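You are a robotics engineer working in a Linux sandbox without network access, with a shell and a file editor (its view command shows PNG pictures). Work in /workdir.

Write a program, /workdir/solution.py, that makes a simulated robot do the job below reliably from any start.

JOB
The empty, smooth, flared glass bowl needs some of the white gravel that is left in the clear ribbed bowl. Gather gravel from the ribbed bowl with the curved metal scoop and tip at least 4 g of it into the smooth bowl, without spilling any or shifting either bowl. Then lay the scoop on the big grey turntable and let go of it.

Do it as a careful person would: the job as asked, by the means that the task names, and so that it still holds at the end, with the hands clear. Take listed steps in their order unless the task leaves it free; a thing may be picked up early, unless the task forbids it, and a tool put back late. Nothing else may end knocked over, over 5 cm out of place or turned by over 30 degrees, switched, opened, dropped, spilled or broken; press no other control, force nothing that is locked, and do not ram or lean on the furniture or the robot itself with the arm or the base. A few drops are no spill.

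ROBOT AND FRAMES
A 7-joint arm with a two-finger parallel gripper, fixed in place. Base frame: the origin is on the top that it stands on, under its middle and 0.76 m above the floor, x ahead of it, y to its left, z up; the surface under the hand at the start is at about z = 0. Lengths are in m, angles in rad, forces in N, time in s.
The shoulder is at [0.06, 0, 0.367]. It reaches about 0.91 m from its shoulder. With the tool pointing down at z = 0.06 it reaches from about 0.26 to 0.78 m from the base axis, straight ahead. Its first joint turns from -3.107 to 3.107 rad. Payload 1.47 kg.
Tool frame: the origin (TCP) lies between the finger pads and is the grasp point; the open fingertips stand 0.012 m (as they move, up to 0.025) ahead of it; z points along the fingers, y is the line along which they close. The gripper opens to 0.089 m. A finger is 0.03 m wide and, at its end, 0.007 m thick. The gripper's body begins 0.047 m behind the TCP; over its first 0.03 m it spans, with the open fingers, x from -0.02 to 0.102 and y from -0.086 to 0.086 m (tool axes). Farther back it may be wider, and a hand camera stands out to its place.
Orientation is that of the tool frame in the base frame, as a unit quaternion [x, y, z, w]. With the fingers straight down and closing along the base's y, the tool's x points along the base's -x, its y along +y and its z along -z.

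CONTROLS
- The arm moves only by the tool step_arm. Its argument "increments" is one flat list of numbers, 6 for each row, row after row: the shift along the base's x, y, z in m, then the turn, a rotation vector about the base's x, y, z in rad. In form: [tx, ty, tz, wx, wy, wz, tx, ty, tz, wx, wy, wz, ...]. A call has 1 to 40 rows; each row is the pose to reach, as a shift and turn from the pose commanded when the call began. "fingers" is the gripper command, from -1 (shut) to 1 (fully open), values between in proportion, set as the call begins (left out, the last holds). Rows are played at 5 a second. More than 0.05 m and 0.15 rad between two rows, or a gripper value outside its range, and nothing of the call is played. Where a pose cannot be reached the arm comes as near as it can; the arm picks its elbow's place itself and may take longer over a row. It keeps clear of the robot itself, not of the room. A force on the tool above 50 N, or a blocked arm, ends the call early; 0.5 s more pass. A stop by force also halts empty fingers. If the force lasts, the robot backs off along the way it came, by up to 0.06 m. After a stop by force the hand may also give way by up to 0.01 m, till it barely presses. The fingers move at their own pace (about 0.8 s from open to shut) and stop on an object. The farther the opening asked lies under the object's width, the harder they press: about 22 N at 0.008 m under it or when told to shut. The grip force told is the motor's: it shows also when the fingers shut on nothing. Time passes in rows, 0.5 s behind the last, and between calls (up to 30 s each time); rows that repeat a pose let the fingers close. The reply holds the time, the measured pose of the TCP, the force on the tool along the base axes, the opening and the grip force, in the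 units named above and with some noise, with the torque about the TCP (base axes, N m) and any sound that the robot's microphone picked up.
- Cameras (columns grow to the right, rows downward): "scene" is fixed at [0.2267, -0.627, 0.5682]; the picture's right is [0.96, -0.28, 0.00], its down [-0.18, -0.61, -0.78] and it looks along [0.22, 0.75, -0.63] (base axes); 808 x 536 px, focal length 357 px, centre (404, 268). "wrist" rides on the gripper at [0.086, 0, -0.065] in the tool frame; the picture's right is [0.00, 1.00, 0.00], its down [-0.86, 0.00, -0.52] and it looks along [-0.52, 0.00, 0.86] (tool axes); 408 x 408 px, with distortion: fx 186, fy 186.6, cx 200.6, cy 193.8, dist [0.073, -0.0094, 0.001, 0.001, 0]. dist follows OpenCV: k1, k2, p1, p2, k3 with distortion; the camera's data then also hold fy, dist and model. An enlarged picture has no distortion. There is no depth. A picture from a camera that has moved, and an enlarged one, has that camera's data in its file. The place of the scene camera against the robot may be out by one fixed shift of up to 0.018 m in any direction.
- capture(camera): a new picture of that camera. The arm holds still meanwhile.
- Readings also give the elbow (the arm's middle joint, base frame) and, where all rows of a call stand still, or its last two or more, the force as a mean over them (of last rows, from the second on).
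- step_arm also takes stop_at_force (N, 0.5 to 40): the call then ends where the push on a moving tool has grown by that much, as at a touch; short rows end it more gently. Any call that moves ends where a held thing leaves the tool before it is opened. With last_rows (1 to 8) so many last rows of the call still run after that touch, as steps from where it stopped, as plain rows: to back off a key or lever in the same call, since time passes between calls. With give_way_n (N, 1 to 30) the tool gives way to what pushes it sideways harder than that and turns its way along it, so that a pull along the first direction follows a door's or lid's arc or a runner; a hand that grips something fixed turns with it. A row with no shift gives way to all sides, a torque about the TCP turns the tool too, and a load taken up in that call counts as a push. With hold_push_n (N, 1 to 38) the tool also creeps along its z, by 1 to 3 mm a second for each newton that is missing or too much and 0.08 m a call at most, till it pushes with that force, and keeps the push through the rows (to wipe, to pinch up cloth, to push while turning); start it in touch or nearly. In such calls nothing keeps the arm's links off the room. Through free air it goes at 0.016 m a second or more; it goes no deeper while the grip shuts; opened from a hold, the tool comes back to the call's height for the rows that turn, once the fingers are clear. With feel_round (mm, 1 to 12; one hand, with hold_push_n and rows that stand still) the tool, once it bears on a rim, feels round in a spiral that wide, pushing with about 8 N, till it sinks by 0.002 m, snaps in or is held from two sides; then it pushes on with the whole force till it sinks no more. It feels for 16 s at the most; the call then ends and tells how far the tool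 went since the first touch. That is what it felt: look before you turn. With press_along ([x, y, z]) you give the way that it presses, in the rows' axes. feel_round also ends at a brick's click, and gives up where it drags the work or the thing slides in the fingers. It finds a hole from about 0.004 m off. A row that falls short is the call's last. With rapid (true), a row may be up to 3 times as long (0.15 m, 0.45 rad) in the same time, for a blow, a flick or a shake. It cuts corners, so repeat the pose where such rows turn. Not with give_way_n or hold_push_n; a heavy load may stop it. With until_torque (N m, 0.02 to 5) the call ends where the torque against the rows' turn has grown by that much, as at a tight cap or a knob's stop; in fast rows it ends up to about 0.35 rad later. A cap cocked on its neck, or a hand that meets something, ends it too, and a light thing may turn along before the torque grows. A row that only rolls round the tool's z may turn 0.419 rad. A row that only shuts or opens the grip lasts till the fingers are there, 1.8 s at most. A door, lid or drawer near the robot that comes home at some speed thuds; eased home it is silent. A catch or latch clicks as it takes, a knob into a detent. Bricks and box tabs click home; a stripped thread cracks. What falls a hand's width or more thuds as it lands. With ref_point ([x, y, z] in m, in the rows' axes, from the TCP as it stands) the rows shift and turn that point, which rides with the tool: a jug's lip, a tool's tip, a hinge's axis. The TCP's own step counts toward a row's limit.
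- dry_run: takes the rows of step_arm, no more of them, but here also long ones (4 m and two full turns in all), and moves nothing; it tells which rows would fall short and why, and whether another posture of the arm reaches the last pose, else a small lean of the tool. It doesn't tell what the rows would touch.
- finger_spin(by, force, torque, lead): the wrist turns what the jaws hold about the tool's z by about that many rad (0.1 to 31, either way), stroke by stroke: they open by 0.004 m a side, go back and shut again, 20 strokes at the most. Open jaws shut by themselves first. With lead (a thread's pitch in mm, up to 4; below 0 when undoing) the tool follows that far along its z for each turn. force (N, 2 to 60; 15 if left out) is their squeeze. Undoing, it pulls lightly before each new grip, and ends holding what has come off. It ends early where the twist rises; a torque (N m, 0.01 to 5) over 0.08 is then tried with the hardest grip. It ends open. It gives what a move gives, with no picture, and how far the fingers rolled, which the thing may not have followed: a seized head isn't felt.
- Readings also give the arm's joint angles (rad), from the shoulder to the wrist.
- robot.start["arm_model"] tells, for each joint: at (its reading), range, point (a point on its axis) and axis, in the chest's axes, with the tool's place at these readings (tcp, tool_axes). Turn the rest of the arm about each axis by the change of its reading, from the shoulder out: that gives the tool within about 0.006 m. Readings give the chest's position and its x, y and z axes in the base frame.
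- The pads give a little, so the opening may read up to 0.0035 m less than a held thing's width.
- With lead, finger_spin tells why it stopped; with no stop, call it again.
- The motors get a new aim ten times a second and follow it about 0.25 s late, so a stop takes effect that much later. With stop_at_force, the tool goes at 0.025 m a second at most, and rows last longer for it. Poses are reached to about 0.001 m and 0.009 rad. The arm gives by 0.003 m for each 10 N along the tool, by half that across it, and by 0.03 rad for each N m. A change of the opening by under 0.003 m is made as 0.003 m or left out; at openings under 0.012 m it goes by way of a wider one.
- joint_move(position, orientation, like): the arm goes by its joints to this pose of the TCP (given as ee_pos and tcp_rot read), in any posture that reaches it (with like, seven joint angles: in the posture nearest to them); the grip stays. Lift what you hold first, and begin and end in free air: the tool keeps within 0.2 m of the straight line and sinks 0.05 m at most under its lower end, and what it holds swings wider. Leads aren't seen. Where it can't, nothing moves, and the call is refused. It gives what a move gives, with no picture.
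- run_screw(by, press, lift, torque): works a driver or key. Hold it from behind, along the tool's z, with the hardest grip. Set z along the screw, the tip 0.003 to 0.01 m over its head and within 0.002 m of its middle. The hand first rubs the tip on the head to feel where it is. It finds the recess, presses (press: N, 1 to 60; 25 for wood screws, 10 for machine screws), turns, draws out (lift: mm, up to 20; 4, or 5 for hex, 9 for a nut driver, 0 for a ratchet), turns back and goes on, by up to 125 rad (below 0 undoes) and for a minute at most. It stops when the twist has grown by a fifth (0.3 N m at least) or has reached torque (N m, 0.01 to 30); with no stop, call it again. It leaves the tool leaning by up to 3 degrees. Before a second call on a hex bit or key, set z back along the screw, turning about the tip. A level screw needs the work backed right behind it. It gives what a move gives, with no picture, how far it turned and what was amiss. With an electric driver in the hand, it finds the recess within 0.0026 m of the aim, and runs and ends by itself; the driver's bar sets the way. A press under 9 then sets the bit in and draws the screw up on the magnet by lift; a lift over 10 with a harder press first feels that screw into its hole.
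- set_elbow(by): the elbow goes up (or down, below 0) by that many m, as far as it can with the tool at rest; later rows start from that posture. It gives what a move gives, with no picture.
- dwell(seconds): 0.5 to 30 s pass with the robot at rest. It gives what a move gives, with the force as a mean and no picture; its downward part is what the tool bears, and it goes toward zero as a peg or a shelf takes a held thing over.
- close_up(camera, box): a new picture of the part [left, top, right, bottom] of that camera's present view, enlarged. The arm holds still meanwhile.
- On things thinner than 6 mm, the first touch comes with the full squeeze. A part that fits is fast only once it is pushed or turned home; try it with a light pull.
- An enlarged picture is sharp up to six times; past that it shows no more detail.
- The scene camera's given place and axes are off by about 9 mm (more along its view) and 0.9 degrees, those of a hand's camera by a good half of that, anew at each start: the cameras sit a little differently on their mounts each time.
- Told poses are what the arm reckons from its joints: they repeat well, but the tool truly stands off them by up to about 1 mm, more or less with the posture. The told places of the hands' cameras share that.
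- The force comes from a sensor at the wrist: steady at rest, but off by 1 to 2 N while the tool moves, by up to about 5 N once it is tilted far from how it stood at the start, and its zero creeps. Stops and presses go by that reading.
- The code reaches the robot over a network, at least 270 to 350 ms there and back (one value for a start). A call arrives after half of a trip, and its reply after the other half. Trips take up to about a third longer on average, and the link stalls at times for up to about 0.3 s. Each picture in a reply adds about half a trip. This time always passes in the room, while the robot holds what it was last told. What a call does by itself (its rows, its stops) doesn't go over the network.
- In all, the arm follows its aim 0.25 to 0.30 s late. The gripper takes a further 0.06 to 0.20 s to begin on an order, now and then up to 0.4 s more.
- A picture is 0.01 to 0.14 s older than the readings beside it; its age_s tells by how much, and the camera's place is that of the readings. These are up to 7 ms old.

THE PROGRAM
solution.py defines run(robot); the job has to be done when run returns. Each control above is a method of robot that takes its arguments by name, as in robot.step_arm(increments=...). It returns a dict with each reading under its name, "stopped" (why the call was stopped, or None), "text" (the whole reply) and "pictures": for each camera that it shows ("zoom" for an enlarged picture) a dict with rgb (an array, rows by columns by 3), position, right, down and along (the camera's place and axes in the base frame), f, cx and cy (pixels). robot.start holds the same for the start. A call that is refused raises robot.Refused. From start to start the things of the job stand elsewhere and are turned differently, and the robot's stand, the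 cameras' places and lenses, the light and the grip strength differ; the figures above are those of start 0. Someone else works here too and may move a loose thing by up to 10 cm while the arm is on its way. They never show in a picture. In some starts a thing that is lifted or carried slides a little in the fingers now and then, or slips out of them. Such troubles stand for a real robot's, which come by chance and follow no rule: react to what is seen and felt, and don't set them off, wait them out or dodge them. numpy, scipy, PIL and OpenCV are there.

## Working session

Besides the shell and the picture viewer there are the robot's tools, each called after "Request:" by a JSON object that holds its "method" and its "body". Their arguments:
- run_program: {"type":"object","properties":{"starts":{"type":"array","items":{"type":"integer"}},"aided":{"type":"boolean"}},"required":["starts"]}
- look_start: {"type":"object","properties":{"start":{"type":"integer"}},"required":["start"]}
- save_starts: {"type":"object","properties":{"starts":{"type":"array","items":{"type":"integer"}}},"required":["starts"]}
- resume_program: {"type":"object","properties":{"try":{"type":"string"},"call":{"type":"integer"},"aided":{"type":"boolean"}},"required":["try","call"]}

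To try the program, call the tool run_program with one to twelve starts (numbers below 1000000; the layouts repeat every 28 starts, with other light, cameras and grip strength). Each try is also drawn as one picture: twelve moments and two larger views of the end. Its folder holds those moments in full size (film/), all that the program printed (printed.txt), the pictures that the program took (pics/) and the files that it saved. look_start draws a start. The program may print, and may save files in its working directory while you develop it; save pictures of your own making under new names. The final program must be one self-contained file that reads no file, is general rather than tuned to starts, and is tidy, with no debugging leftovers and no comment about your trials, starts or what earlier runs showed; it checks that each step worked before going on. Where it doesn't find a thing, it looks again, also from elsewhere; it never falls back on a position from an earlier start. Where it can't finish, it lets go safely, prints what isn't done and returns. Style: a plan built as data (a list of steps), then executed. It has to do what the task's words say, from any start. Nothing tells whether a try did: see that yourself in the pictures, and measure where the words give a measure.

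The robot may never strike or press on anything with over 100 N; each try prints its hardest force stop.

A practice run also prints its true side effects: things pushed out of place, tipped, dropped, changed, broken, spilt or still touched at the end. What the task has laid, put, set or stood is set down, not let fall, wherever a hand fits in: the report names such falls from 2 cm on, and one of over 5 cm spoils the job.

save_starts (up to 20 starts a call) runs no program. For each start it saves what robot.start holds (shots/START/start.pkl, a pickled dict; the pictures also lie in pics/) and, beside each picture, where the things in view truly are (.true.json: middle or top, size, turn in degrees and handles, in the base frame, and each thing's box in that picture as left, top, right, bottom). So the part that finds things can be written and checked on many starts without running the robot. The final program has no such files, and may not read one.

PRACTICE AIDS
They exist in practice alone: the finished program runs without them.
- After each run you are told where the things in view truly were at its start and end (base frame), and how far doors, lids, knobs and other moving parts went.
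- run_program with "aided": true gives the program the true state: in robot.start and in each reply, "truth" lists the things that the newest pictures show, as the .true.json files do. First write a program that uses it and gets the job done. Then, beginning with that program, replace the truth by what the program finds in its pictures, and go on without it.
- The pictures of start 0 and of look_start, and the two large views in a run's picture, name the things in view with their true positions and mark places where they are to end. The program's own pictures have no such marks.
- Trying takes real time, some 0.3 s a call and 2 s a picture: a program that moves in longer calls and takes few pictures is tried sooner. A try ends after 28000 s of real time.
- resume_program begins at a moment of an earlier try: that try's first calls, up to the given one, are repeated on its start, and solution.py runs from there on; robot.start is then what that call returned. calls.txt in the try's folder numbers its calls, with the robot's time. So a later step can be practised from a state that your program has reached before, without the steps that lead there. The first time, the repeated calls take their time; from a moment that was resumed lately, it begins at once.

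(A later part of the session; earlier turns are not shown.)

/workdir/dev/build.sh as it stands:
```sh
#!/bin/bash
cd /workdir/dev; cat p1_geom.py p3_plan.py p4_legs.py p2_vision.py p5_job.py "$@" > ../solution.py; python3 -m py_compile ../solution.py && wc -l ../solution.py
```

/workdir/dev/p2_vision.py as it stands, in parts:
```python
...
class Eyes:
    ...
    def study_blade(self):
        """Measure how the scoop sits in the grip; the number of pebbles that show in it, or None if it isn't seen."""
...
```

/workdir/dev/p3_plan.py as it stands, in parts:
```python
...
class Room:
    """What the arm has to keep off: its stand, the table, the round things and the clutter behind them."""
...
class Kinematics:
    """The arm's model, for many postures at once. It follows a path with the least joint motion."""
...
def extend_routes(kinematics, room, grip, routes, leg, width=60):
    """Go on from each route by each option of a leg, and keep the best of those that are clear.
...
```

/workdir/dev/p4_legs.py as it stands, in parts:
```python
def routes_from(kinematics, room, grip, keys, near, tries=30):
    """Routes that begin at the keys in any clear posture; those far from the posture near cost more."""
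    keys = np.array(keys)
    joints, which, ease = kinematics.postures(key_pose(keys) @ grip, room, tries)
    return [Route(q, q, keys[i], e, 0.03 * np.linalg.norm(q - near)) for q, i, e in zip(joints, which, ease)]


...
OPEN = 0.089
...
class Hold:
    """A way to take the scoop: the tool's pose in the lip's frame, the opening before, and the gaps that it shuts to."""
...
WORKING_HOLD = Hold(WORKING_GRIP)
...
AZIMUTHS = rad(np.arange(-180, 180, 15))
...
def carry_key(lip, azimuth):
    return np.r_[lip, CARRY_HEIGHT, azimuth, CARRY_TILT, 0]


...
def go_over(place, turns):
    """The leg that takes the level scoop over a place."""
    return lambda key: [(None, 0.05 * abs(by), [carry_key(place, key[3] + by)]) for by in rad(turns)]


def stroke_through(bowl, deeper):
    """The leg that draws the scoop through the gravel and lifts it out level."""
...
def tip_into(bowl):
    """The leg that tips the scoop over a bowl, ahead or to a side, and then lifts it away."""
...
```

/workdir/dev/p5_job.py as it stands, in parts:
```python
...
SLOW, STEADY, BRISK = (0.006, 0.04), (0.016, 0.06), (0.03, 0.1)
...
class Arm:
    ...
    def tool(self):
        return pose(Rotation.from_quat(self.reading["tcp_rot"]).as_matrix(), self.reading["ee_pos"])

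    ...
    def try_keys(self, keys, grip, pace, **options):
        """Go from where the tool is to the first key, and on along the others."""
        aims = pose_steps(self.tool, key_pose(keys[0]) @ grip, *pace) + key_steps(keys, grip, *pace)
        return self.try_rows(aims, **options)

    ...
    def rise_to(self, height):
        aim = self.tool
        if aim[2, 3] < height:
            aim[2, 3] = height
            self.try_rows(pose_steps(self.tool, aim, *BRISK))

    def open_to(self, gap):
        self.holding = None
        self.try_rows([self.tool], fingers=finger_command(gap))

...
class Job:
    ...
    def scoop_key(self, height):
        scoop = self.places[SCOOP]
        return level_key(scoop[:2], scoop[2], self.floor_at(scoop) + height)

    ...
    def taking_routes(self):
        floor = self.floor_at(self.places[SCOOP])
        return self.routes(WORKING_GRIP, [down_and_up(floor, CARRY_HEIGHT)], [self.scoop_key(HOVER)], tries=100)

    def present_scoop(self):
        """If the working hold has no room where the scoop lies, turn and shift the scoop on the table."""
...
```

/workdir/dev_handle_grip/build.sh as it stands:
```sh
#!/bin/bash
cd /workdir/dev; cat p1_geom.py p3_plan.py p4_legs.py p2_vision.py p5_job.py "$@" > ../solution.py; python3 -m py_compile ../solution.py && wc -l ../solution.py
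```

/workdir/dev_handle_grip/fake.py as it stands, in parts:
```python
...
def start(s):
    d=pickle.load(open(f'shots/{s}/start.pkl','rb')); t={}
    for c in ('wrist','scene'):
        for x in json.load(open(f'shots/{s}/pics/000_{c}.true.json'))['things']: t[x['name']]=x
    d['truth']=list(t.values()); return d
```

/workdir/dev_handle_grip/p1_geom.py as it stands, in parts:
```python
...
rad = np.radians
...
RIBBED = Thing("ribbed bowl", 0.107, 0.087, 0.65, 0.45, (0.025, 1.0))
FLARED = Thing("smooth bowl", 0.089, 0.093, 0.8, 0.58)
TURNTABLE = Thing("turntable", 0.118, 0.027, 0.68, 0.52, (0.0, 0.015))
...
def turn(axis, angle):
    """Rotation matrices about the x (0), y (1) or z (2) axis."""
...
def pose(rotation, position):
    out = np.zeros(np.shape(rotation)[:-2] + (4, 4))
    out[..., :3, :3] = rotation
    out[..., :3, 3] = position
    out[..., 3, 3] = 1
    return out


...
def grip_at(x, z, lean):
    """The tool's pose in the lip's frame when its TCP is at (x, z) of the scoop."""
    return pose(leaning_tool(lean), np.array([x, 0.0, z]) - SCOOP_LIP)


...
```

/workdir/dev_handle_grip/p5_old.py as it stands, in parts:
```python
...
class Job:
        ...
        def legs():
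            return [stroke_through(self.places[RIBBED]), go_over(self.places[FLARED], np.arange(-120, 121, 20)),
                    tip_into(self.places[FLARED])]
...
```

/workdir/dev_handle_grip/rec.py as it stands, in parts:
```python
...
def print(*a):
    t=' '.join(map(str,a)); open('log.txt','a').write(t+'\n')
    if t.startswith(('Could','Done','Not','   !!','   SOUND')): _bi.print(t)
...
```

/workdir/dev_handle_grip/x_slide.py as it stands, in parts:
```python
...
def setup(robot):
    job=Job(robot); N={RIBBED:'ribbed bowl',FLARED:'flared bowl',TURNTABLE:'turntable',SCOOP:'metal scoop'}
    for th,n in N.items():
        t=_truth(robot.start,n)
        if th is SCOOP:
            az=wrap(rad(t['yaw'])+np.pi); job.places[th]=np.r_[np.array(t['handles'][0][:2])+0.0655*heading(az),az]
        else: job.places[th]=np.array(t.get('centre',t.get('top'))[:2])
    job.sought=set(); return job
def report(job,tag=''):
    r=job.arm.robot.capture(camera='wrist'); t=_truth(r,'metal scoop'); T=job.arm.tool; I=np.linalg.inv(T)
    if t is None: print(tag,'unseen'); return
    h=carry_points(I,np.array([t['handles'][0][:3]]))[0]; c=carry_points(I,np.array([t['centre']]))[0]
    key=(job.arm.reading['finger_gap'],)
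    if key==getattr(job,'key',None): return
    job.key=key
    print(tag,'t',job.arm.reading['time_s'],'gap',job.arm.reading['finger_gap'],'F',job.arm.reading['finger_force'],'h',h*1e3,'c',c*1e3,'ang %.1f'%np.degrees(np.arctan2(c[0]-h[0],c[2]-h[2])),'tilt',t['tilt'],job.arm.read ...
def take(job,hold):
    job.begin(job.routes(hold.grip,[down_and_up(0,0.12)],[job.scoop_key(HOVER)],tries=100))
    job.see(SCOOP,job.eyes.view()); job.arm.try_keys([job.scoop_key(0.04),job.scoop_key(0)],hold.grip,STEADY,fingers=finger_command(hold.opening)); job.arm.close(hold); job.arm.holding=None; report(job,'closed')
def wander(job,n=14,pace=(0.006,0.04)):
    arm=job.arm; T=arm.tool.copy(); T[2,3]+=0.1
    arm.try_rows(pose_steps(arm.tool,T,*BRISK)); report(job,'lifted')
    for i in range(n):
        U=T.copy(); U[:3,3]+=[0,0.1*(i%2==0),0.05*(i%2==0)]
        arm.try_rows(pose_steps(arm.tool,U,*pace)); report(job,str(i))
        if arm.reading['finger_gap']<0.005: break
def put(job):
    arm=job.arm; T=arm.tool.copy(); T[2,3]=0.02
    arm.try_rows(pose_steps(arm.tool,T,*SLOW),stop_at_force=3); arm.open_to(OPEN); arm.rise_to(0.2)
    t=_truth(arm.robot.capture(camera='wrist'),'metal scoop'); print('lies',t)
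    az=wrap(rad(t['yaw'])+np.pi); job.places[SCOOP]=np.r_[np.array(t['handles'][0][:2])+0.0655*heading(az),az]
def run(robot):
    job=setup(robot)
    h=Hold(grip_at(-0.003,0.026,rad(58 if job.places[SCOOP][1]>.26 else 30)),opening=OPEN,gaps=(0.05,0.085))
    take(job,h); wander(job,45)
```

View /tmp/a.png

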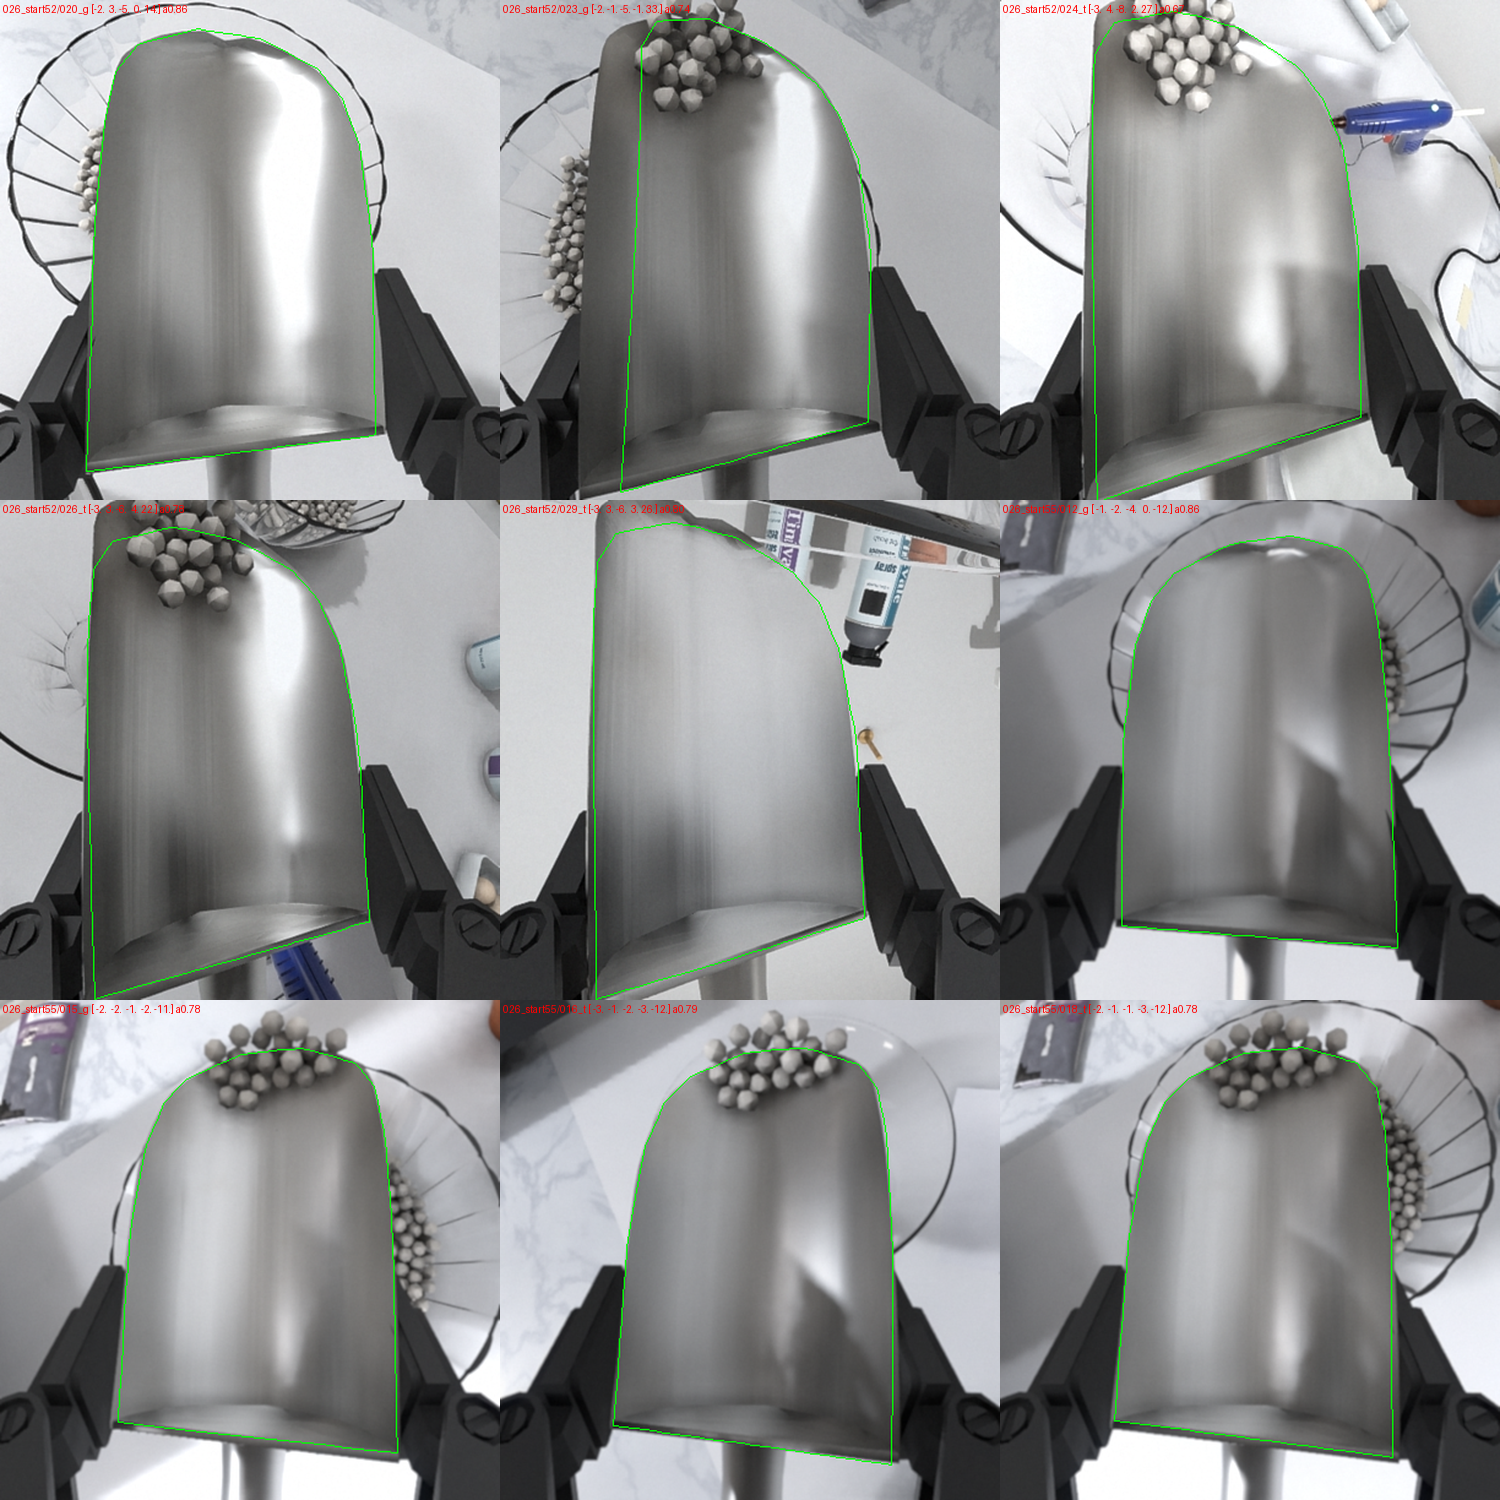

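```bash
cd /workdir; python3 - <<'E'
s=open('dev/x_slide.py').read()
s=s.replace("key=(job.arm.reading['finger_gap'],)","key=(job.arm.reading['finger_gap'],round(t['tilt']/2.5))")
s=s[:s.index('def run(robot):')]+'''def sq(job,lean):
    arm=job.arm; G=grip_at(-0.003,0.026,rad(lean))
    for k in range(3):
        arm.holding=WORKING_HOLD; job.eyes.study_blade(); arm.holding=None
        roll=job.eyes.slide[4]; print('roll',np.degrees(roll),arm.reading['finger_gap'])
        if k==1: break
        c=np.array([0,0,0.034]); Rr=turn(0,np.sign(roll)*rad(10.5))
        H=pose(Rr,c-Rr@c+[0,0,0.005])@G
        arm.open_to(OPEN); arm.try_keys([job.scoop_key(0)],H,SLOW); arm.open_to(0)
def run(robot):
    job=setup(robot)
    h=WORKING_HOLD; n=0
    if not job.taking_routes(): job.present_scoop()
    for k in range(5):
        take(job,h); sq(job,47); job.key=None; report(job,'square'); t=job.arm.reading['time_s']; wander(job,28,STEADY)
        put(job); n+=job.arm.reading['time_s']-t>40
        if n==2: break
'''
open('dev/x_slide.py','w').write(s)
E
dev/build.sh x_slide.py
```

```text
1348 ../solution.py
```

Request:
{"method": "run_program", "body": {"starts": [52,49], "aided": true}}

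```text
start 52: the program ran to its end; ended at 303 s after 206 calls; force stops 0; side effects: scoop was dropped, not set down; picture: runs/027_start52/film.png
truly, at the start (base frame, m): metal scoop middle [0.265, 0.281, 0.021], turned 21.0 degrees; ribbed bowl middle [0.806, 0.399, 0.044], turned -135.0 degrees; flared bowl middle [0.631, 0.235, 0.047], turned -62.0 degrees; turntable top [0.414, 0.021, 0.027], turned -135.0 degrees; turntable plate middle [0.414, 0.021, 0.022], turned to 0.0 degrees (shut 0.0, open 360.0); round wooden plaque middle [0.212, -0.071, 0.006], turned -115.0 degrees; outlet switch middle [0.256, -0.2, 0.039], turned to 14.0 degrees (shut -14.0, open 14.0); loaded glue stick middle [0.683, -0.069, 0.092], slid to 0.03 (shut 0.0, open 0.1); sanding block middle [0.113, -0.163, 0.015], turned -60.0 degrees; glue gun plug middle [0.311, -0.254, 0.041], turned -135.0 degrees; glue gun middle [0.683, -0.042, 0.031], turned -90.0 degrees; glue gun trigger middle [0.683, -0.045, 0.038], turned to -0.0 degrees (shut 0.0, open 18.0); wire stand middle [0.683, -0.016, 0.015], turned to -0.0 degrees (shut 0.0, open 60.0)
truly, at the end (base frame, m): metal scoop middle [0.215, 0.315, 0.021], turned 19.0 degrees; ribbed bowl middle [0.806, 0.399, 0.044], turned -135.0 degrees; flared bowl middle [0.631, 0.235, 0.047], turned -62.0 degrees; turntable top [0.414, 0.021, 0.027], turned -135.0 degrees; turntable plate middle [0.414, 0.021, 0.022], turned to 0.0 degrees (shut 0.0, open 360.0); round wooden plaque middle [0.212, -0.071, 0.006], turned -115.0 degrees
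truly, parts that move: turntable plate turns from 0 (shut) to 360 (open) degrees: 0 at the start, 0 to 0 on the way, 0 at the end; outlet switch turns from -14 (shut) to 14 (open) degrees: 14 at the start, 14 to 14 on the way, 14 at the end; loaded glue stick slides from 0 (shut) to 100 (open) mm: 30 at the start, 30 to 30 on the way, 30 at the end; glue gun trigger turns from 0 (shut) to 18 (open) degrees: -0 at the start, -0 to -0 on the way, -0 at the end; wire stand turns from 0 (shut) to 60 (open) degrees: -0 at the start, -0 to -0 on the way, -0 at the end
[-114.2   25.5   30.9] c [-70.7  43.9  76.8] ang 43.5 tilt 23 None
lies {'name': 'metal scoop', 'centre': [0.244, 0.327, 0.021], 'size': [0.219, 0.075, 0.041], 'yaw': 19.0, 'tilt': 21, 'foot_top_z': [-0.011, 0.054], 'handles': [[0.305, 0.351, 0.025]]}
closed t 100.3 gap 0.0728 F 21.1 h [-45.   -0.7 -46.3] c [-3.3 -4.4  4.3] ang 39.4 tilt 21 None
roll 9.276952515457 0.0728
roll 0.9964156408678312 0.0744
square t 107.4 gap 0.0744 F 22.2 h [-49.    1.6 -43.7] c [-8.  -1.6  7.4] ang 38.8 tilt 21 None
3 t 121.9 gap 0.0744 F 22.0 h [-48.7   1.2 -43.2] c [-7.5 -2.   7.8] ang 38.9 tilt 22 None
4 t 124.8 gap 0.0744 F 22.5 h [-48.8   1.2 -42.4] c [-7.  -2.1  8.1] ang 39.6 tilt 21 None
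12 t 147.1 gap 0.0739 F 19.9 h [-51.6   0.6 -29.5] c [-7.  -2.5 17.9] ang 43.2 tilt 21 None
22 t 174.6 gap 0.0739 F 19.9 h [-51.8   0.4 -29.2] c [-7.3 -1.9 17.9] ang 43.4 tilt 22 None
23 t 177.3 gap 0.0736 F 19.5 h [-51.2   0.6 -25.6] c [-7.5 -2.  22.3] ang 42.4 tilt 21 None
lies {'name': 'metal scoop', 'centre': [0.235, 0.321, 0.021], 'size': [0.219, 0.075, 0.041], 'yaw': 18.0, 'tilt': 21, 'foot_top_z': [-0.011, 0.054], 'handles': [[0.296, 0.344, 0.025]]}
closed t 204.8 gap 0.0715 F 21.7 h [-45.9   0.7 -45.5] c [-3.5 -5.5  3.7] ang 40.7 tilt 26 None
roll 14.39087621416854 0.0715
roll 0.4358166013474395 0.0744
square t 211.5 gap 0.0744 F 21.9 h [-48.5   3.3 -43.9] c [-7.5 -2.   7.9] ang 38.4 tilt 22 None
1 t 220.2 gap 0.0744 F 21.2 h [-50.4  -0.3 -38.9] c [-6.1 -2.5  9.6] ang 42.4 tilt 24 None
2 t 222.9 gap 0.0744 F 20.9 h [-49.5   1.  -38.7] c [-5.3 -1.9 10.3] ang 42.0 tilt 23 None
6 t 234.0 gap 0.0739 F 20.2 h [-50.2   0.  -31.2] c [-2.7 -2.7 14.5] ang 46.0 tilt 25 None
13 t 253.3 gap 0.0736 F 19.9 h [-45.    0.  -26.1] c [ 2.5 -2.7 19.6] ang 46.1 tilt 26 None
14 t 256.0 gap 0.0733 F 18.5 h [-40.2  -0.6 -25.1] c [ 5.7 -2.9 22.1] ang 44.2 tilt 25 None
18 t 267.7 gap 0.0715 F 20.4 h [-36.9  -1.4 -28. ] c [ 9.5 -4.6 19.1] ang 44.6 tilt 32 None
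19 t 270.4 gap 0.0715 F 19.5 h [-37.3  -0.8 -28.5] c [ 8.6 -3.5 18.6] ang 44.3 tilt 31 None
22 t 279.1 gap 0.0715 F 19.6 h [-37.   -1.2 -27.8] c [ 9.4 -4.7 19.2] ang 44.6 tilt 32 None
24 t 284.9 gap 0.0715 F 20.1 h [-36.2  -1.8 -27.8] c [ 8.9 -5.4 19.1] ang 43.9 tilt 31 None
26 t 290.8 gap 0.0704 F 21.7 h [-34.   -1.3 -30.2] c [11.  -5.1 16.7] ang 43.8 tilt 36 None
lies {'name': 'metal scoop', 'centre': [0.215, 0.315, 0.021], 'size': [0.219, 0.075, 0.041], 'yaw': 19.0, 'tilt': 25, 'foot_top_z': [-0.014, 0.057], 'handles': [[0.276, 0.339, 0.024]]}

start 49: the program crashed; ended at 14 s after 7 calls; force stops 0; side effects: none; picture: runs/027_start49/film.png
truly, at the start (base frame, m): metal scoop middle [0.293, 0.248, 0.021], turned -173.0 degrees; ribbed bowl middle [0.781, 0.422, 0.044], turned -136.0 degrees; flared bowl middle [0.579, 0.229, 0.047], turned -126.0 degrees; turntable top [0.414, 0.021, 0.027], turned -135.0 degrees; turntable plate middle [0.414, 0.021, 0.022], turned to 0.0 degrees (shut 0.0, open 360.0); glue gun middle [0.683, -0.042, 0.031], turned -90.0 degrees; glue gun trigger middle [0.683, -0.045, 0.038], turned to -0.0 degrees (shut 0.0, open 18.0); wire stand middle [0.683, -0.016, 0.015], turned to -0.0 degrees (shut 0.0, open 60.0); sheet of paper middle [0.706, 0.015, 0.003], its own corners [[0.766, 0.127, 0.016], [0.629, 0.118, 0.001], [0.642, -0.097, 0.001], [0.779, -0.089, 0.018]], 100% lying open; round wooden plaque middle [0.212, -0.071, 0.006], turned -115.0 degrees; outlet switch middle [0.256, -0.2, 0.039], turned to 14.0 degrees (shut -14.0, open 14.0)
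truly, at the end (base frame, m): metal scoop middle [0.216, 0.203, 0.021], turned -173.0 degrees; ribbed bowl middle [0.781, 0.422, 0.044], turned -136.0 degrees; flared bowl middle [0.579, 0.229, 0.047], turned -126.0 degrees; turntable plate middle [0.414, 0.021, 0.022], turned to 0.0 degrees (shut 0.0, open 360.0); round wooden plaque middle [0.212, -0.071, 0.006], turned -115.0 degrees
truly, parts that move: turntable plate turns from 0 (shut) to 360 (open) degrees: 0 at the start, 0 to 0 on the way, 0 at the end; glue gun trigger turns from 0 (shut) to 18 (open) degrees: -0 at the start, -0 to -0 on the way, -0 at the end; wire stand turns from 0 (shut) to 60 (open) degrees: -0 at the start, -0 to -0 on the way, -0 at the end; outlet switch turns from -14 (shut) to 14 (open) degrees: 14 at the start, 14 to 14 on the way, 14 at the end
Traceback (most recent call last):
  File "solution.py", line 1344, in run
    if not job.taking_routes(): job.present_scoop()
                                ~~~~~~~~~~~~~~~~~^^
  File "solution.py", line 1129, in present_scoop
    self.grasp(hold)
    ~~~~~~~~~~^^^^^^
  File "solution.py", line 1109, in grasp
    self.see(SCOOP, self.eyes.table_view(), leeway=0.025)
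    ~~~~~~~~^^^^^^^^^^^^^^^^^^^^^^^^^^^^^^^^^^^^^^^^^^^^^
  File "solution.py", line 1062, in see
    raise Failed(f"the {thing.name} has moved")
<run_path>.Failed: the scoop has moved
```

```bash
cd /workdir; for r in runs/027_*; do echo $r; cut -c1-130 $r/printed.txt; done
```

```text
runs/027_start49
Traceback (most recent call last):
  File "solution.py", line 1344, in run
    if not job.taking_routes(): job.present_scoop()
                                ~~~~~~~~~~~~~~~~~^^
  File "solution.py", line 1129, in present_scoop
    self.grasp(hold)
    ~~~~~~~~~~^^^^^^
  File "solution.py", line 1109, in grasp
    self.see(SCOOP, self.eyes.table_view(), leeway=0.025)
    ~~~~~~~~^^^^^^^^^^^^^^^^^^^^^^^^^^^^^^^^^^^^^^^^^^^^^
  File "solution.py", line 1062, in see
    raise Failed(f"the {thing.name} has moved")
<run_path>.Failed: the scoop has moved
runs/027_start52
closed t 9.2 gap 0.0728 F 21.7 h [-44.5   0.7 -46.4] c [-2.7 -0.   4.3] ang 39.5 tilt 0 None
roll -8.836788187645363 0.0728
roll -2.3435601620421593 0.0744
square t 15.7 gap 0.0744 F 22.2 h [-48.8  -1.2 -42.9] c [-6.8 -2.5  7.5] ang 39.8 tilt 0 None
lifted t 18.9 gap 0.0744 F 21.9 h [-131.2   -1.7   23. ] c [-72.2   6.2  52.5] ang 63.4 tilt 61 None
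0 t 20.1 gap 0.0 F 16.6 h [-121.8   -5.1   29.9] c [-79.8  -6.2  80.4] ang 39.7 tilt 21 stopped in row 1: the held thing left the 
lies {'name': 'metal scoop', 'centre': [0.262, 0.314, 0.021], 'size': [0.219, 0.075, 0.041], 'yaw': 30.0, 'tilt': 21, 'foot_top_z'
closed t 37.1 gap 0.0733 F 22.0 h [-45.3  -1.2 -46.7] c [-3.3 -4.6  4.3] ang 39.5 tilt 20 None
roll 6.699655005246433 0.0733
roll -0.8669588786469984 0.0744
square t 43.9 gap 0.0744 F 22.0 h [-49.3   1.5 -43.5] c [-8.1 -1.6  7.1] ang 39.2 tilt 21 None
lifted t 47.0 gap 0.0413 F 2.6 h [-116.    25.    25.8] c [-75.   18.9  77.3] ang 38.5 tilt 22 stopped in row 4: the held thing le
0 t 50.1 gap 0.0 F 16.9 h [-129.7  -52.7  107.3] c [-88.6 -58.7 158.8] ang 38.6 tilt 21 None
lies {'name': 'metal scoop', 'centre': [0.256, 0.312, 0.021], 'size': [0.219, 0.075, 0.041], 'yaw': 33.0, 'tilt': 21, 'foot_top_z'
closed t 69.8 gap 0.0733 F 21.7 h [-44.8  -0.7 -46.7] c [-2.9 -4.7  4. ] ang 39.6 tilt 21 None
roll 6.721202718479732 0.0733
roll -1.670517589578557 0.0744
square t 76.6 gap 0.0744 F 21.6 h [-49.7   1.6 -43.7] c [-8.4 -1.6  7.5] ang 38.9 tilt 20 None
0 t 81.7 gap 0.0371 F 2.4 h [-119.4   -6.2   66.1] c [-75.9  12.1 112. ] ang 43.5 tilt 23 stopped in row 4: the held thing left th
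1 t 83.6 gap 0.0 F 17.3 h [-114.2   25.5   30.9] c [-70.7  43.9  76.8] ang 43.5 tilt 23 None
lies {'name': 'metal scoop', 'centre': [0.244, 0.327, 0.021], 'size': [0.219, 0.075, 0.041], 'yaw': 19.0, 'tilt': 21, 'foot_top_z'
closed t 100.3 gap 0.0728 F 21.1 h [-45.   -0.7 -46.3] c [-3.3 -4.4  4.3] ang 39.4 tilt 21 None
roll 9.276952515457 0.0728
roll 0.9964156408678312 0.0744
square t 107.4 gap 0.0744 F 22.2 h [-49.    1.6 -43.7] c [-8.  -1.6  7.4] ang 38.8 tilt 21 None
3 t 121.9 gap 0.0744 F 22.0 h [-48.7   1.2 -43.2] c [-7.5 -2.   7.8] ang 38.9 tilt 22 None
4 t 124.8 gap 0.0744 F 22.5 h [-48.8   1.2 -42.4] c [-7.  -2.1  8.1] ang 39.6 tilt 21 None
12 t 147.1 gap 0.0739 F 19.9 h [-51.6   0.6 -29.5] c [-7.  -2.5 17.9] ang 43.2 tilt 21 None
22 t 174.6 gap 0.0739 F 19.9 h [-51.8   0.4 -29.2] c [-7.3 -1.9 17.9] ang 43.4 tilt 22 None
23 t 177.3 gap 0.0736 F 19.5 h [-51.2   0.6 -25.6] c [-7.5 -2.  22.3] ang 42.4 tilt 21 None
lies {'name': 'metal scoop', 'centre': [0.235, 0.321, 0.021], 'size': [0.219, 0.075, 0.041], 'yaw': 18.0, 'tilt': 21, 'foot_top_z'
closed t 204.8 gap 0.0715 F 21.7 h [-45.9   0.7 -45.5] c [-3.5 -5.5  3.7] ang 40.7 tilt 26 None
roll 14.39087621416854 0.0715
roll 0.4358166013474395 0.0744
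square t 211.5 gap 0.0744 F 21.9 h [-48.5   3.3 -43.9] c [-7.5 -2.   7.9] ang 38.4 tilt 22 None
1 t 220.2 gap 0.0744 F 21.2 h [-50.4  -0.3 -38.9] c [-6.1 -2.5  9.6] ang 42.4 tilt 24 None
2 t 222.9 gap 0.0744 F 20.9 h [-49.5   1.  -38.7] c [-5.3 -1.9 10.3] ang 42.0 tilt 23 None
6 t 234.0 gap 0.0739 F 20.2 h [-50.2   0.  -31.2] c [-2.7 -2.7 14.5] ang 46.0 tilt 25 None
13 t 253.3 gap 0.0736 F 19.9 h [-45.    0.  -26.1] c [ 2.5 -2.7 19.6] ang 46.1 tilt 26 None
14 t 256.0 gap 0.0733 F 18.5 h [-40.2  -0.6 -25.1] c [ 5.7 -2.9 22.1] ang 44.2 tilt 25 None
18 t 267.7 gap 0.0715 F 20.4 h [-36.9  -1.4 -28. ] c [ 9.5 -4.6 19.1] ang 44.6 tilt 32 None
19 t 270.4 gap 0.0715 F 19.5 h [-37.3  -0.8 -28.5] c [ 8.6 -3.5 18.6] ang 44.3 tilt 31 None
22 t 279.1 gap 0.0715 F 19.6 h [-37.   -1.2 -27.8] c [ 9.4 -4.7 19.2] ang 44.6 tilt 32 None
24 t 284.9 gap 0.0715 F 20.1 h [-36.2  -1.8 -27.8] c [ 8.9 -5.4 19.1] ang 43.9 tilt 31 None
26 t 290.8 gap 0.0704 F 21.7 h [-34.   -1.3 -30.2] c [11.  -5.1 16.7] ang 43.8 tilt 36 None
lies {'name': 'metal scoop', 'centre': [0.215, 0.315, 0.021], 'size': [0.219, 0.075, 0.041], 'yaw': 19.0, 'tilt': 25, 'foot_top_z'
```

```bash
cd /workdir; cat > dev/t_far.py <<'E'
import sys,time; sys.path.insert(0,'dev'); import fake
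exec(''.join(open(f'dev/{n}.py').read() for n in ('p1_geom','p3_plan','p4_legs')))
def thing(rep,name):
    for t in rep['truth']:
        if t['name']==name: return t
G0=eval(sys.argv[1])
for s in map(int,sys.argv[2:]):
    st=fake.start(s); K=Kinematics(st); q0=np.array(st['joint angles'])
    pl={RIBBED:np.array(thing(st,'ribbed bowl')['centre'][:2]),FLARED:np.array(thing(st,'flared bowl')['centre'][:2]),TURNTABLE:np.array(thing(st,'turntable')['top'][:2])}
    room=Room(pl,st['pictures']['scene']['position']); out=[]
    for roll in (-30,-12,12,30):
        c=np.array([0,0,.025]); Rr=turn(0,rad(-roll)); G=pose(Rr,c-Rr@c)@G0
        R=routes_from(K,room,G,[carry_key(pl[RIBBED],a) for a in AZIMUTHS],q0)
        for leg in (stroke_through(pl[RIBBED],0),go_over(pl[FLARED],np.arange(-120,121,20)),tip_into(pl[FLARED])):
            R=extend_routes(K,room,G,R,leg)
        out.append('%d: %s'%(roll,R and '%.2f %s'%(R[0].ease,np.degrees(R[0].legs[0][2,3:]).round())))
    print(s,' | '.join(out),flush=True)
E
(python3 dev/t_far.py "grip_at(-0.003,0.026,rad(47))" 11 12 17 21 24 6 7 16 > /tmp/a.txt & python3 dev/t_far.py "grip_at(-0.012,0.026,rad(58))" 11 12 17 21 24 6 7 16 > /tmp/b.txt; wait); cat /tmp/a.txt; echo; cat /tmp/b.txt
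python3 - <<'E'
s=open('/workdir/dev/x_slide.py').read()
s=s[:s.index('def run(robot):')]+'''def run(robot):
    job=setup(robot)
    for x,lean in ((-0.008,58),(-0.012,58),(-0.016,58)):
        h=Hold(grip_at(x,0.026,rad(lean))); job.key=None; print(x,lean)
        take(job,h)
        if x==-0.012:
            from PIL import Image
            cam=robot.start['pictures']['scene']; d=job.arm.tool[:3,3]-job.arm.tool[:3,2]*.05-cam['position']; u=np.array([d@cam['right'],d@cam['down']])/(d@cam['along'])*cam['f']+[cam['cx'],cam['cy']]
            robot.close_up(camera='scene',box=[int(u[0]-100),int(u[1]-70),int(u[0]+100),int(u[1]+70)])
        job.arm.open_to(OPEN); job.arm.rise_to(.15)
'''
open('/workdir/dev/x_slide.py','w').write(s)
E
dev/build.sh x_slide.py
```

```text
11 -30: [] | -12: 0.86 [15. 42. 50.] | 12: 0.75 [15. 42. 50.] | 30: 0.61 [ 0. 42. 50.]
12 -30: 0.98 [ 0. 42. 50.] | -12: 1.18 [15. 42. 50.] | 12: 1.03 [-45.  42. -50.] | 30: 1.06 [-45.  42. -50.]
17 -30: 0.47 [-30.  42. -50.] | -12: 0.20 [-15.  42. -50.] | 12: 0.49 [60. 42. 50.] | 30: 0.51 [60. 42. 50.]
21 -30: 0.34 [-30.  42. -50.] | -12: 0.80 [60. 42. 50.] | 12: 1.06 [  0.  42. -50.] | 30: 0.61 [60. 42. 50.]
24 -30: 0.03 [-30.  42. -50.] | -12: 0.83 [60. 42. 50.] | 12: 0.64 [  0.  42. -50.] | 30: 0.40 [60. 42. 50.]
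6 -30: 0.64 [90. 68.  0.] | -12: 1.01 [135.  68.   0.] | 12: 0.75 [-60.  68.   0.] | 30: 0.91 [ 90.  42. -50.]
7 -30: 0.64 [90. 68.  0.] | -12: 1.00 [120.  68.   0.] | 12: 1.28 [-60.  68.   0.] | 30: 0.64 [-45.  68.   0.]
16 -30: 0.64 [135.  68.   0.] | -12: 1.22 [-180.   68.    0.] | 12: 0.86 [165.  68.   0.] | 30: 0.64 [-150.   68.    0.]

11 -30: 1.06 [ 0. 42. 50.] | -12: 0.70 [ 0. 42. 50.] | 12: 0.98 [ 0. 42. 50.] | 30: 1.09 [-45.  42. -50.]
12 -30: 1.00 [ 0. 42. 50.] | -12: 1.15 [-15.  42.  50.] | 12: 1.09 [-60.  42. -50.] | 30: 1.24 [-60.  42. -50.]
17 -30: 0.31 [-15.  42. -50.] | -12: 0.76 [-15.  42. -50.] | 12: 1.04 [  0.  42. -50.] | 30: 0.73 [  0.  42. -50.]
21 -30: 0.55 [-30.  42. -50.] | -12: 1.00 [-15.  42. -50.] | 12: 0.98 [  0.  42. -50.] | 30: 0.99 [  0.  42. -50.]
24 -30: 0.75 [45. 42. 50.] | -12: 0.26 [60. 42. 50.] | 12: 1.09 [  0.  42. -50.] | 30: 1.11 [  0.  42. -50.]
6 -30: 1.12 [ 60.  42. -50.] | -12: 0.95 [135.  68.   0.] | 12: 0.95 [120.  55.   0.] | 30: 0.96 [ 90.  42. -50.]
7 -30: 0.63 [90. 68.  0.] | -12: 1.13 [105.  68.   0.] | 12: 1.02 [-60.  68.   0.] | 30: 0.63 [150.  68.   0.]
16 -30: 0.63 [135.  68.   0.] | -12: 1.13 [150.  68.   0.] | 12: 0.89 [165.  68.   0.] | 30: 0.57 [ 0. 68.  0.]
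1350 ../solution.py
```

Request:
{"method": "run_program", "body": {"starts": [52], "aided": true}}

```text
start 52: the program ran to its end; ended at 35 s after 23 calls; force stops 0; side effects: none; picture: runs/028_start52/film.png
truly, at the start (base frame, m): metal scoop middle [0.265, 0.281, 0.021], turned 21.0 degrees; ribbed bowl middle [0.806, 0.399, 0.044], turned -135.0 degrees; flared bowl middle [0.631, 0.235, 0.047], turned -62.0 degrees; turntable top [0.414, 0.021, 0.027], turned -135.0 degrees; turntable plate middle [0.414, 0.021, 0.022], turned to 0.0 degrees (shut 0.0, open 360.0); round wooden plaque middle [0.212, -0.071, 0.006], turned -115.0 degrees; outlet switch middle [0.256, -0.2, 0.039], turned to 14.0 degrees (shut -14.0, open 14.0); loaded glue stick middle [0.683, -0.069, 0.092], slid to 0.03 (shut 0.0, open 0.1); sanding block middle [0.113, -0.163, 0.015], turned -60.0 degrees; glue gun plug middle [0.311, -0.254, 0.041], turned -135.0 degrees; glue gun middle [0.683, -0.042, 0.031], turned -90.0 degrees; glue gun trigger middle [0.683, -0.045, 0.038], turned to -0.0 degrees (shut 0.0, open 18.0); wire stand middle [0.683, -0.016, 0.015], turned to -0.0 degrees (shut 0.0, open 60.0)
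truly, at the end (base frame, m): metal scoop middle [0.248, 0.287, 0.021], turned 16.0 degrees; ribbed bowl middle [0.806, 0.399, 0.044], turned -135.0 degrees; flared bowl middle [0.631, 0.235, 0.047], turned -62.0 degrees; turntable top [0.414, 0.021, 0.027], turned -135.0 degrees; turntable plate middle [0.414, 0.021, 0.022], turned to 0.0 degrees (shut 0.0, open 360.0); round wooden plaque middle [0.212, -0.071, 0.006], turned -115.0 degrees
truly, parts that move: turntable plate turns from 0 (shut) to 360 (open) degrees: 0 at the start, 0 to 0 on the way, 0 at the end; outlet switch turns from -14 (shut) to 14 (open) degrees: 14 at the start, 14 to 14 on the way, 14 at the end; loaded glue stick slides from 0 (shut) to 100 (open) mm: 30 at the start, 30 to 30 on the way, 30 at the end; glue gun trigger turns from 0 (shut) to 18 (open) degrees: -0 at the start, -0 to -0 on the way, -0 at the end; wire stand turns from 0 (shut) to 60 (open) degrees: -0 at the start, -0 to -0 on the way, -0 at the end
-0.008 58
closed t 9.7 gap 0.0712 F 21.8 h [-37.4  -1.2 -44.6] c [1.6 0.7 7.5] ang 36.8 tilt 9 None
-0.012 58
closed t 19.8 gap 0.0712 F 22.1 h [-30.1   0.6 -40.9] c [ 3.3  0.6 15.4] ang 30.7 tilt 4 None
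-0.016 58
closed t 30.7 gap 0.0712 F 22.0 h [-28.5  -0.3 -40.9] c [ 2.9  1.1 16.7] ang 28.6 tilt 3 None
```

```bash
cd /workdir/dev; ls; cat build.sh; cat p1_geom.py
```

```text
base.py
build.sh
data.py
dbg.py
drv.py
dry.py
e1.py
e10.py
e2.py
e3.py
e4.py
e5.py
e6.py
e7.py
e8.py
e9.py
eyes_truth.py
fake.py
fit_scoop.py
kin.py
lg.sh
lib.py
mont.py
only_survey.py
ortho.py
p1_geom.py
p2_old.py
p2_vision.py
p3_plan.py
p4_legs.py
p5_job.py
p5_old.py
rec.py
solution_018.py
t_blade.py
t_cal.py
t_far.py
t_find.py
t_kin.py
t_legs.py
t_loc.py
t_loc2.py
t_peb.py
t_pres.py
t_pres2.py
t_slide.py
t_turn.py
x_slide.py
#!/bin/bash
cd /workdir/dev; cat p1_geom.py p3_plan.py p4_legs.py p2_vision.py p5_job.py "$@" > ../solution.py; python3 -m py_compile ../solution.py && wc -l ../solution.py
from dataclasses import dataclass
from functools import partial

import cv2
import numpy as np
from scipy.optimize import least_squares
from scipy.spatial.transform import Rotation

rad = np.radians


# ---------------------------------------------------------------- the things

@dataclass(frozen=True)
class Thing:
    """A thing's size and looks.

    Its outline has to agree with a picture by sure to be recognised, and by near to be followed.
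    grain bounds how grainy its middle looks.
    """
    name: str
    radius: float
    height: float
    sure: float
    near: float
    grain: tuple = None


RIBBED = Thing("ribbed bowl", 0.107, 0.087, 0.65, 0.45, (0.025, 1.0))
FLARED = Thing("smooth bowl", 0.089, 0.093, 0.8, 0.58)
TURNTABLE = Thing("turntable", 0.118, 0.027, 0.68, 0.52, (0.0, 0.015))
SCOOP = Thing("scoop", 0.11, 0.035, 0.77, 0.6)
THINGS = (RIBBED, TURNTABLE, FLARED, SCOOP)

PEBBLE_RADIUS = 0.004
PEBBLE_GRAMS = 0.85
WANTED_GRAMS = 4.0

# Scoop frame: x from the handle to the lip, z up, origin under the middle of its length.
SCOOP_LIP = np.array([0.1095, 0.0, 0.0])
HANDLE_HEIGHT = 0.025


# ---------------------------------------------------------------- poses

def turn(axis, angle):
    """Rotation matrices about the x (0), y (1) or z (2) axis."""
    angle = np.asarray(angle, float)
    i, j = (axis + 1) % 3, (axis + 2) % 3
    out = np.zeros(angle.shape + (3, 3))
    out[..., axis, axis] = 1
    out[..., i, i] = out[..., j, j] = np.cos(angle)
    out[..., j, i] = np.sin(angle)
    out[..., i, j] = -np.sin(angle)
    return out


def pose(rotation, position):
    out = np.zeros(np.shape(rotation)[:-2] + (4, 4))
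    out[..., :3, :3] = rotation
    out[..., :3, 3] = position
    out[..., 3, 3] = 1
    return out


def carry_points(frame, points):
    """Points given in a frame, in that frame's parent."""
    return points @ np.swapaxes(frame[..., :3, :3], -1, -2) + frame[..., None, :3, 3]


def heading(angle):
    return np.stack([np.cos(angle), np.sin(angle)], -1)


def wrap(angle):
    return (angle + np.pi) % (2 * np.pi) - np.pi


def leaning_tool(lean):
    """Tool axes with the camera on the +x side and the fingers leaning that way from straight down."""
    return turn(1, -lean) @ np.diag([1.0, -1.0, -1.0])


def key_pose(key):
    """A key is (x, y, z, azimuth, forward tilt, leftward tilt): the pose of the scoop's lip."""
    key = np.asarray(key, float)
    side = np.arctan2(key[..., 5], key[..., 4])
    tilt = np.hypot(key[..., 4], key[..., 5])
    return pose(turn(2, key[..., 3] + side) @ turn(1, tilt) @ turn(2, -side), key[..., :3])


def grip_at(x, z, lean):
    """The tool's pose in the lip's frame when its TCP is at (x, z) of the scoop."""
    return pose(leaning_tool(lean), np.array([x, 0.0, z]) - SCOOP_LIP)


def key_steps(keys, grip, shift, angle):
    """Tool poses along one or many lines of keys, no farther apart than shift and angle."""
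    keys = np.asarray(keys, float)
    out = []
    for i in range(keys.shape[-2] - 1):
        a, b = keys[..., i, :], keys[..., i + 1, :]
        probe = key_pose([a + (b - a) * t for t in np.linspace(0, 1, 9)]) @ grip
        length = np.linalg.norm(np.diff(probe[..., :3, 3], axis=0), axis=-1).sum(0).max()
        length = max(length, np.linalg.norm((b - a)[..., :3], axis=-1).max())
        swing = np.linalg.norm((b - a)[..., 3:], axis=-1).max()
        count = max(1, int(np.ceil(max(length / shift, swing / angle))))
        out += [key_pose(a + (b - a) * k / count) @ grip for k in range(1, count + 1)]
    return out


def pose_key(frame):
    """The key of a pose of the lip."""
    up = frame[:3, 2]
    way, tilt = np.arctan2(up[1], up[0]), np.arccos(np.clip(up[2], -1, 1))
    level = turn(2, way) @ turn(1, -tilt) @ turn(2, -way) @ frame[:3, :3]
    azimuth = np.arctan2(level[1, 0], level[0, 0])
    return np.r_[frame[:3, 3], azimuth, tilt * heading(way - azimuth)]


def pose_steps(first, last, shift, angle):
    """Poses on the straight way from the first to the last, no farther apart than shift and angle."""
    move = last[:3, 3] - first[:3, 3]
    spin = Rotation.from_matrix(last[:3, :3] @ first[:3, :3].T).as_rotvec()
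    count = max(1, int(np.ceil(max(np.linalg.norm(move) / shift, np.linalg.norm(spin) / angle))))
    return [pose(Rotation.from_rotvec(share * spin).as_matrix() @ first[:3, :3], first[:3, 3] + share * move)
            for share in np.arange(1, count + 1) / count]
```

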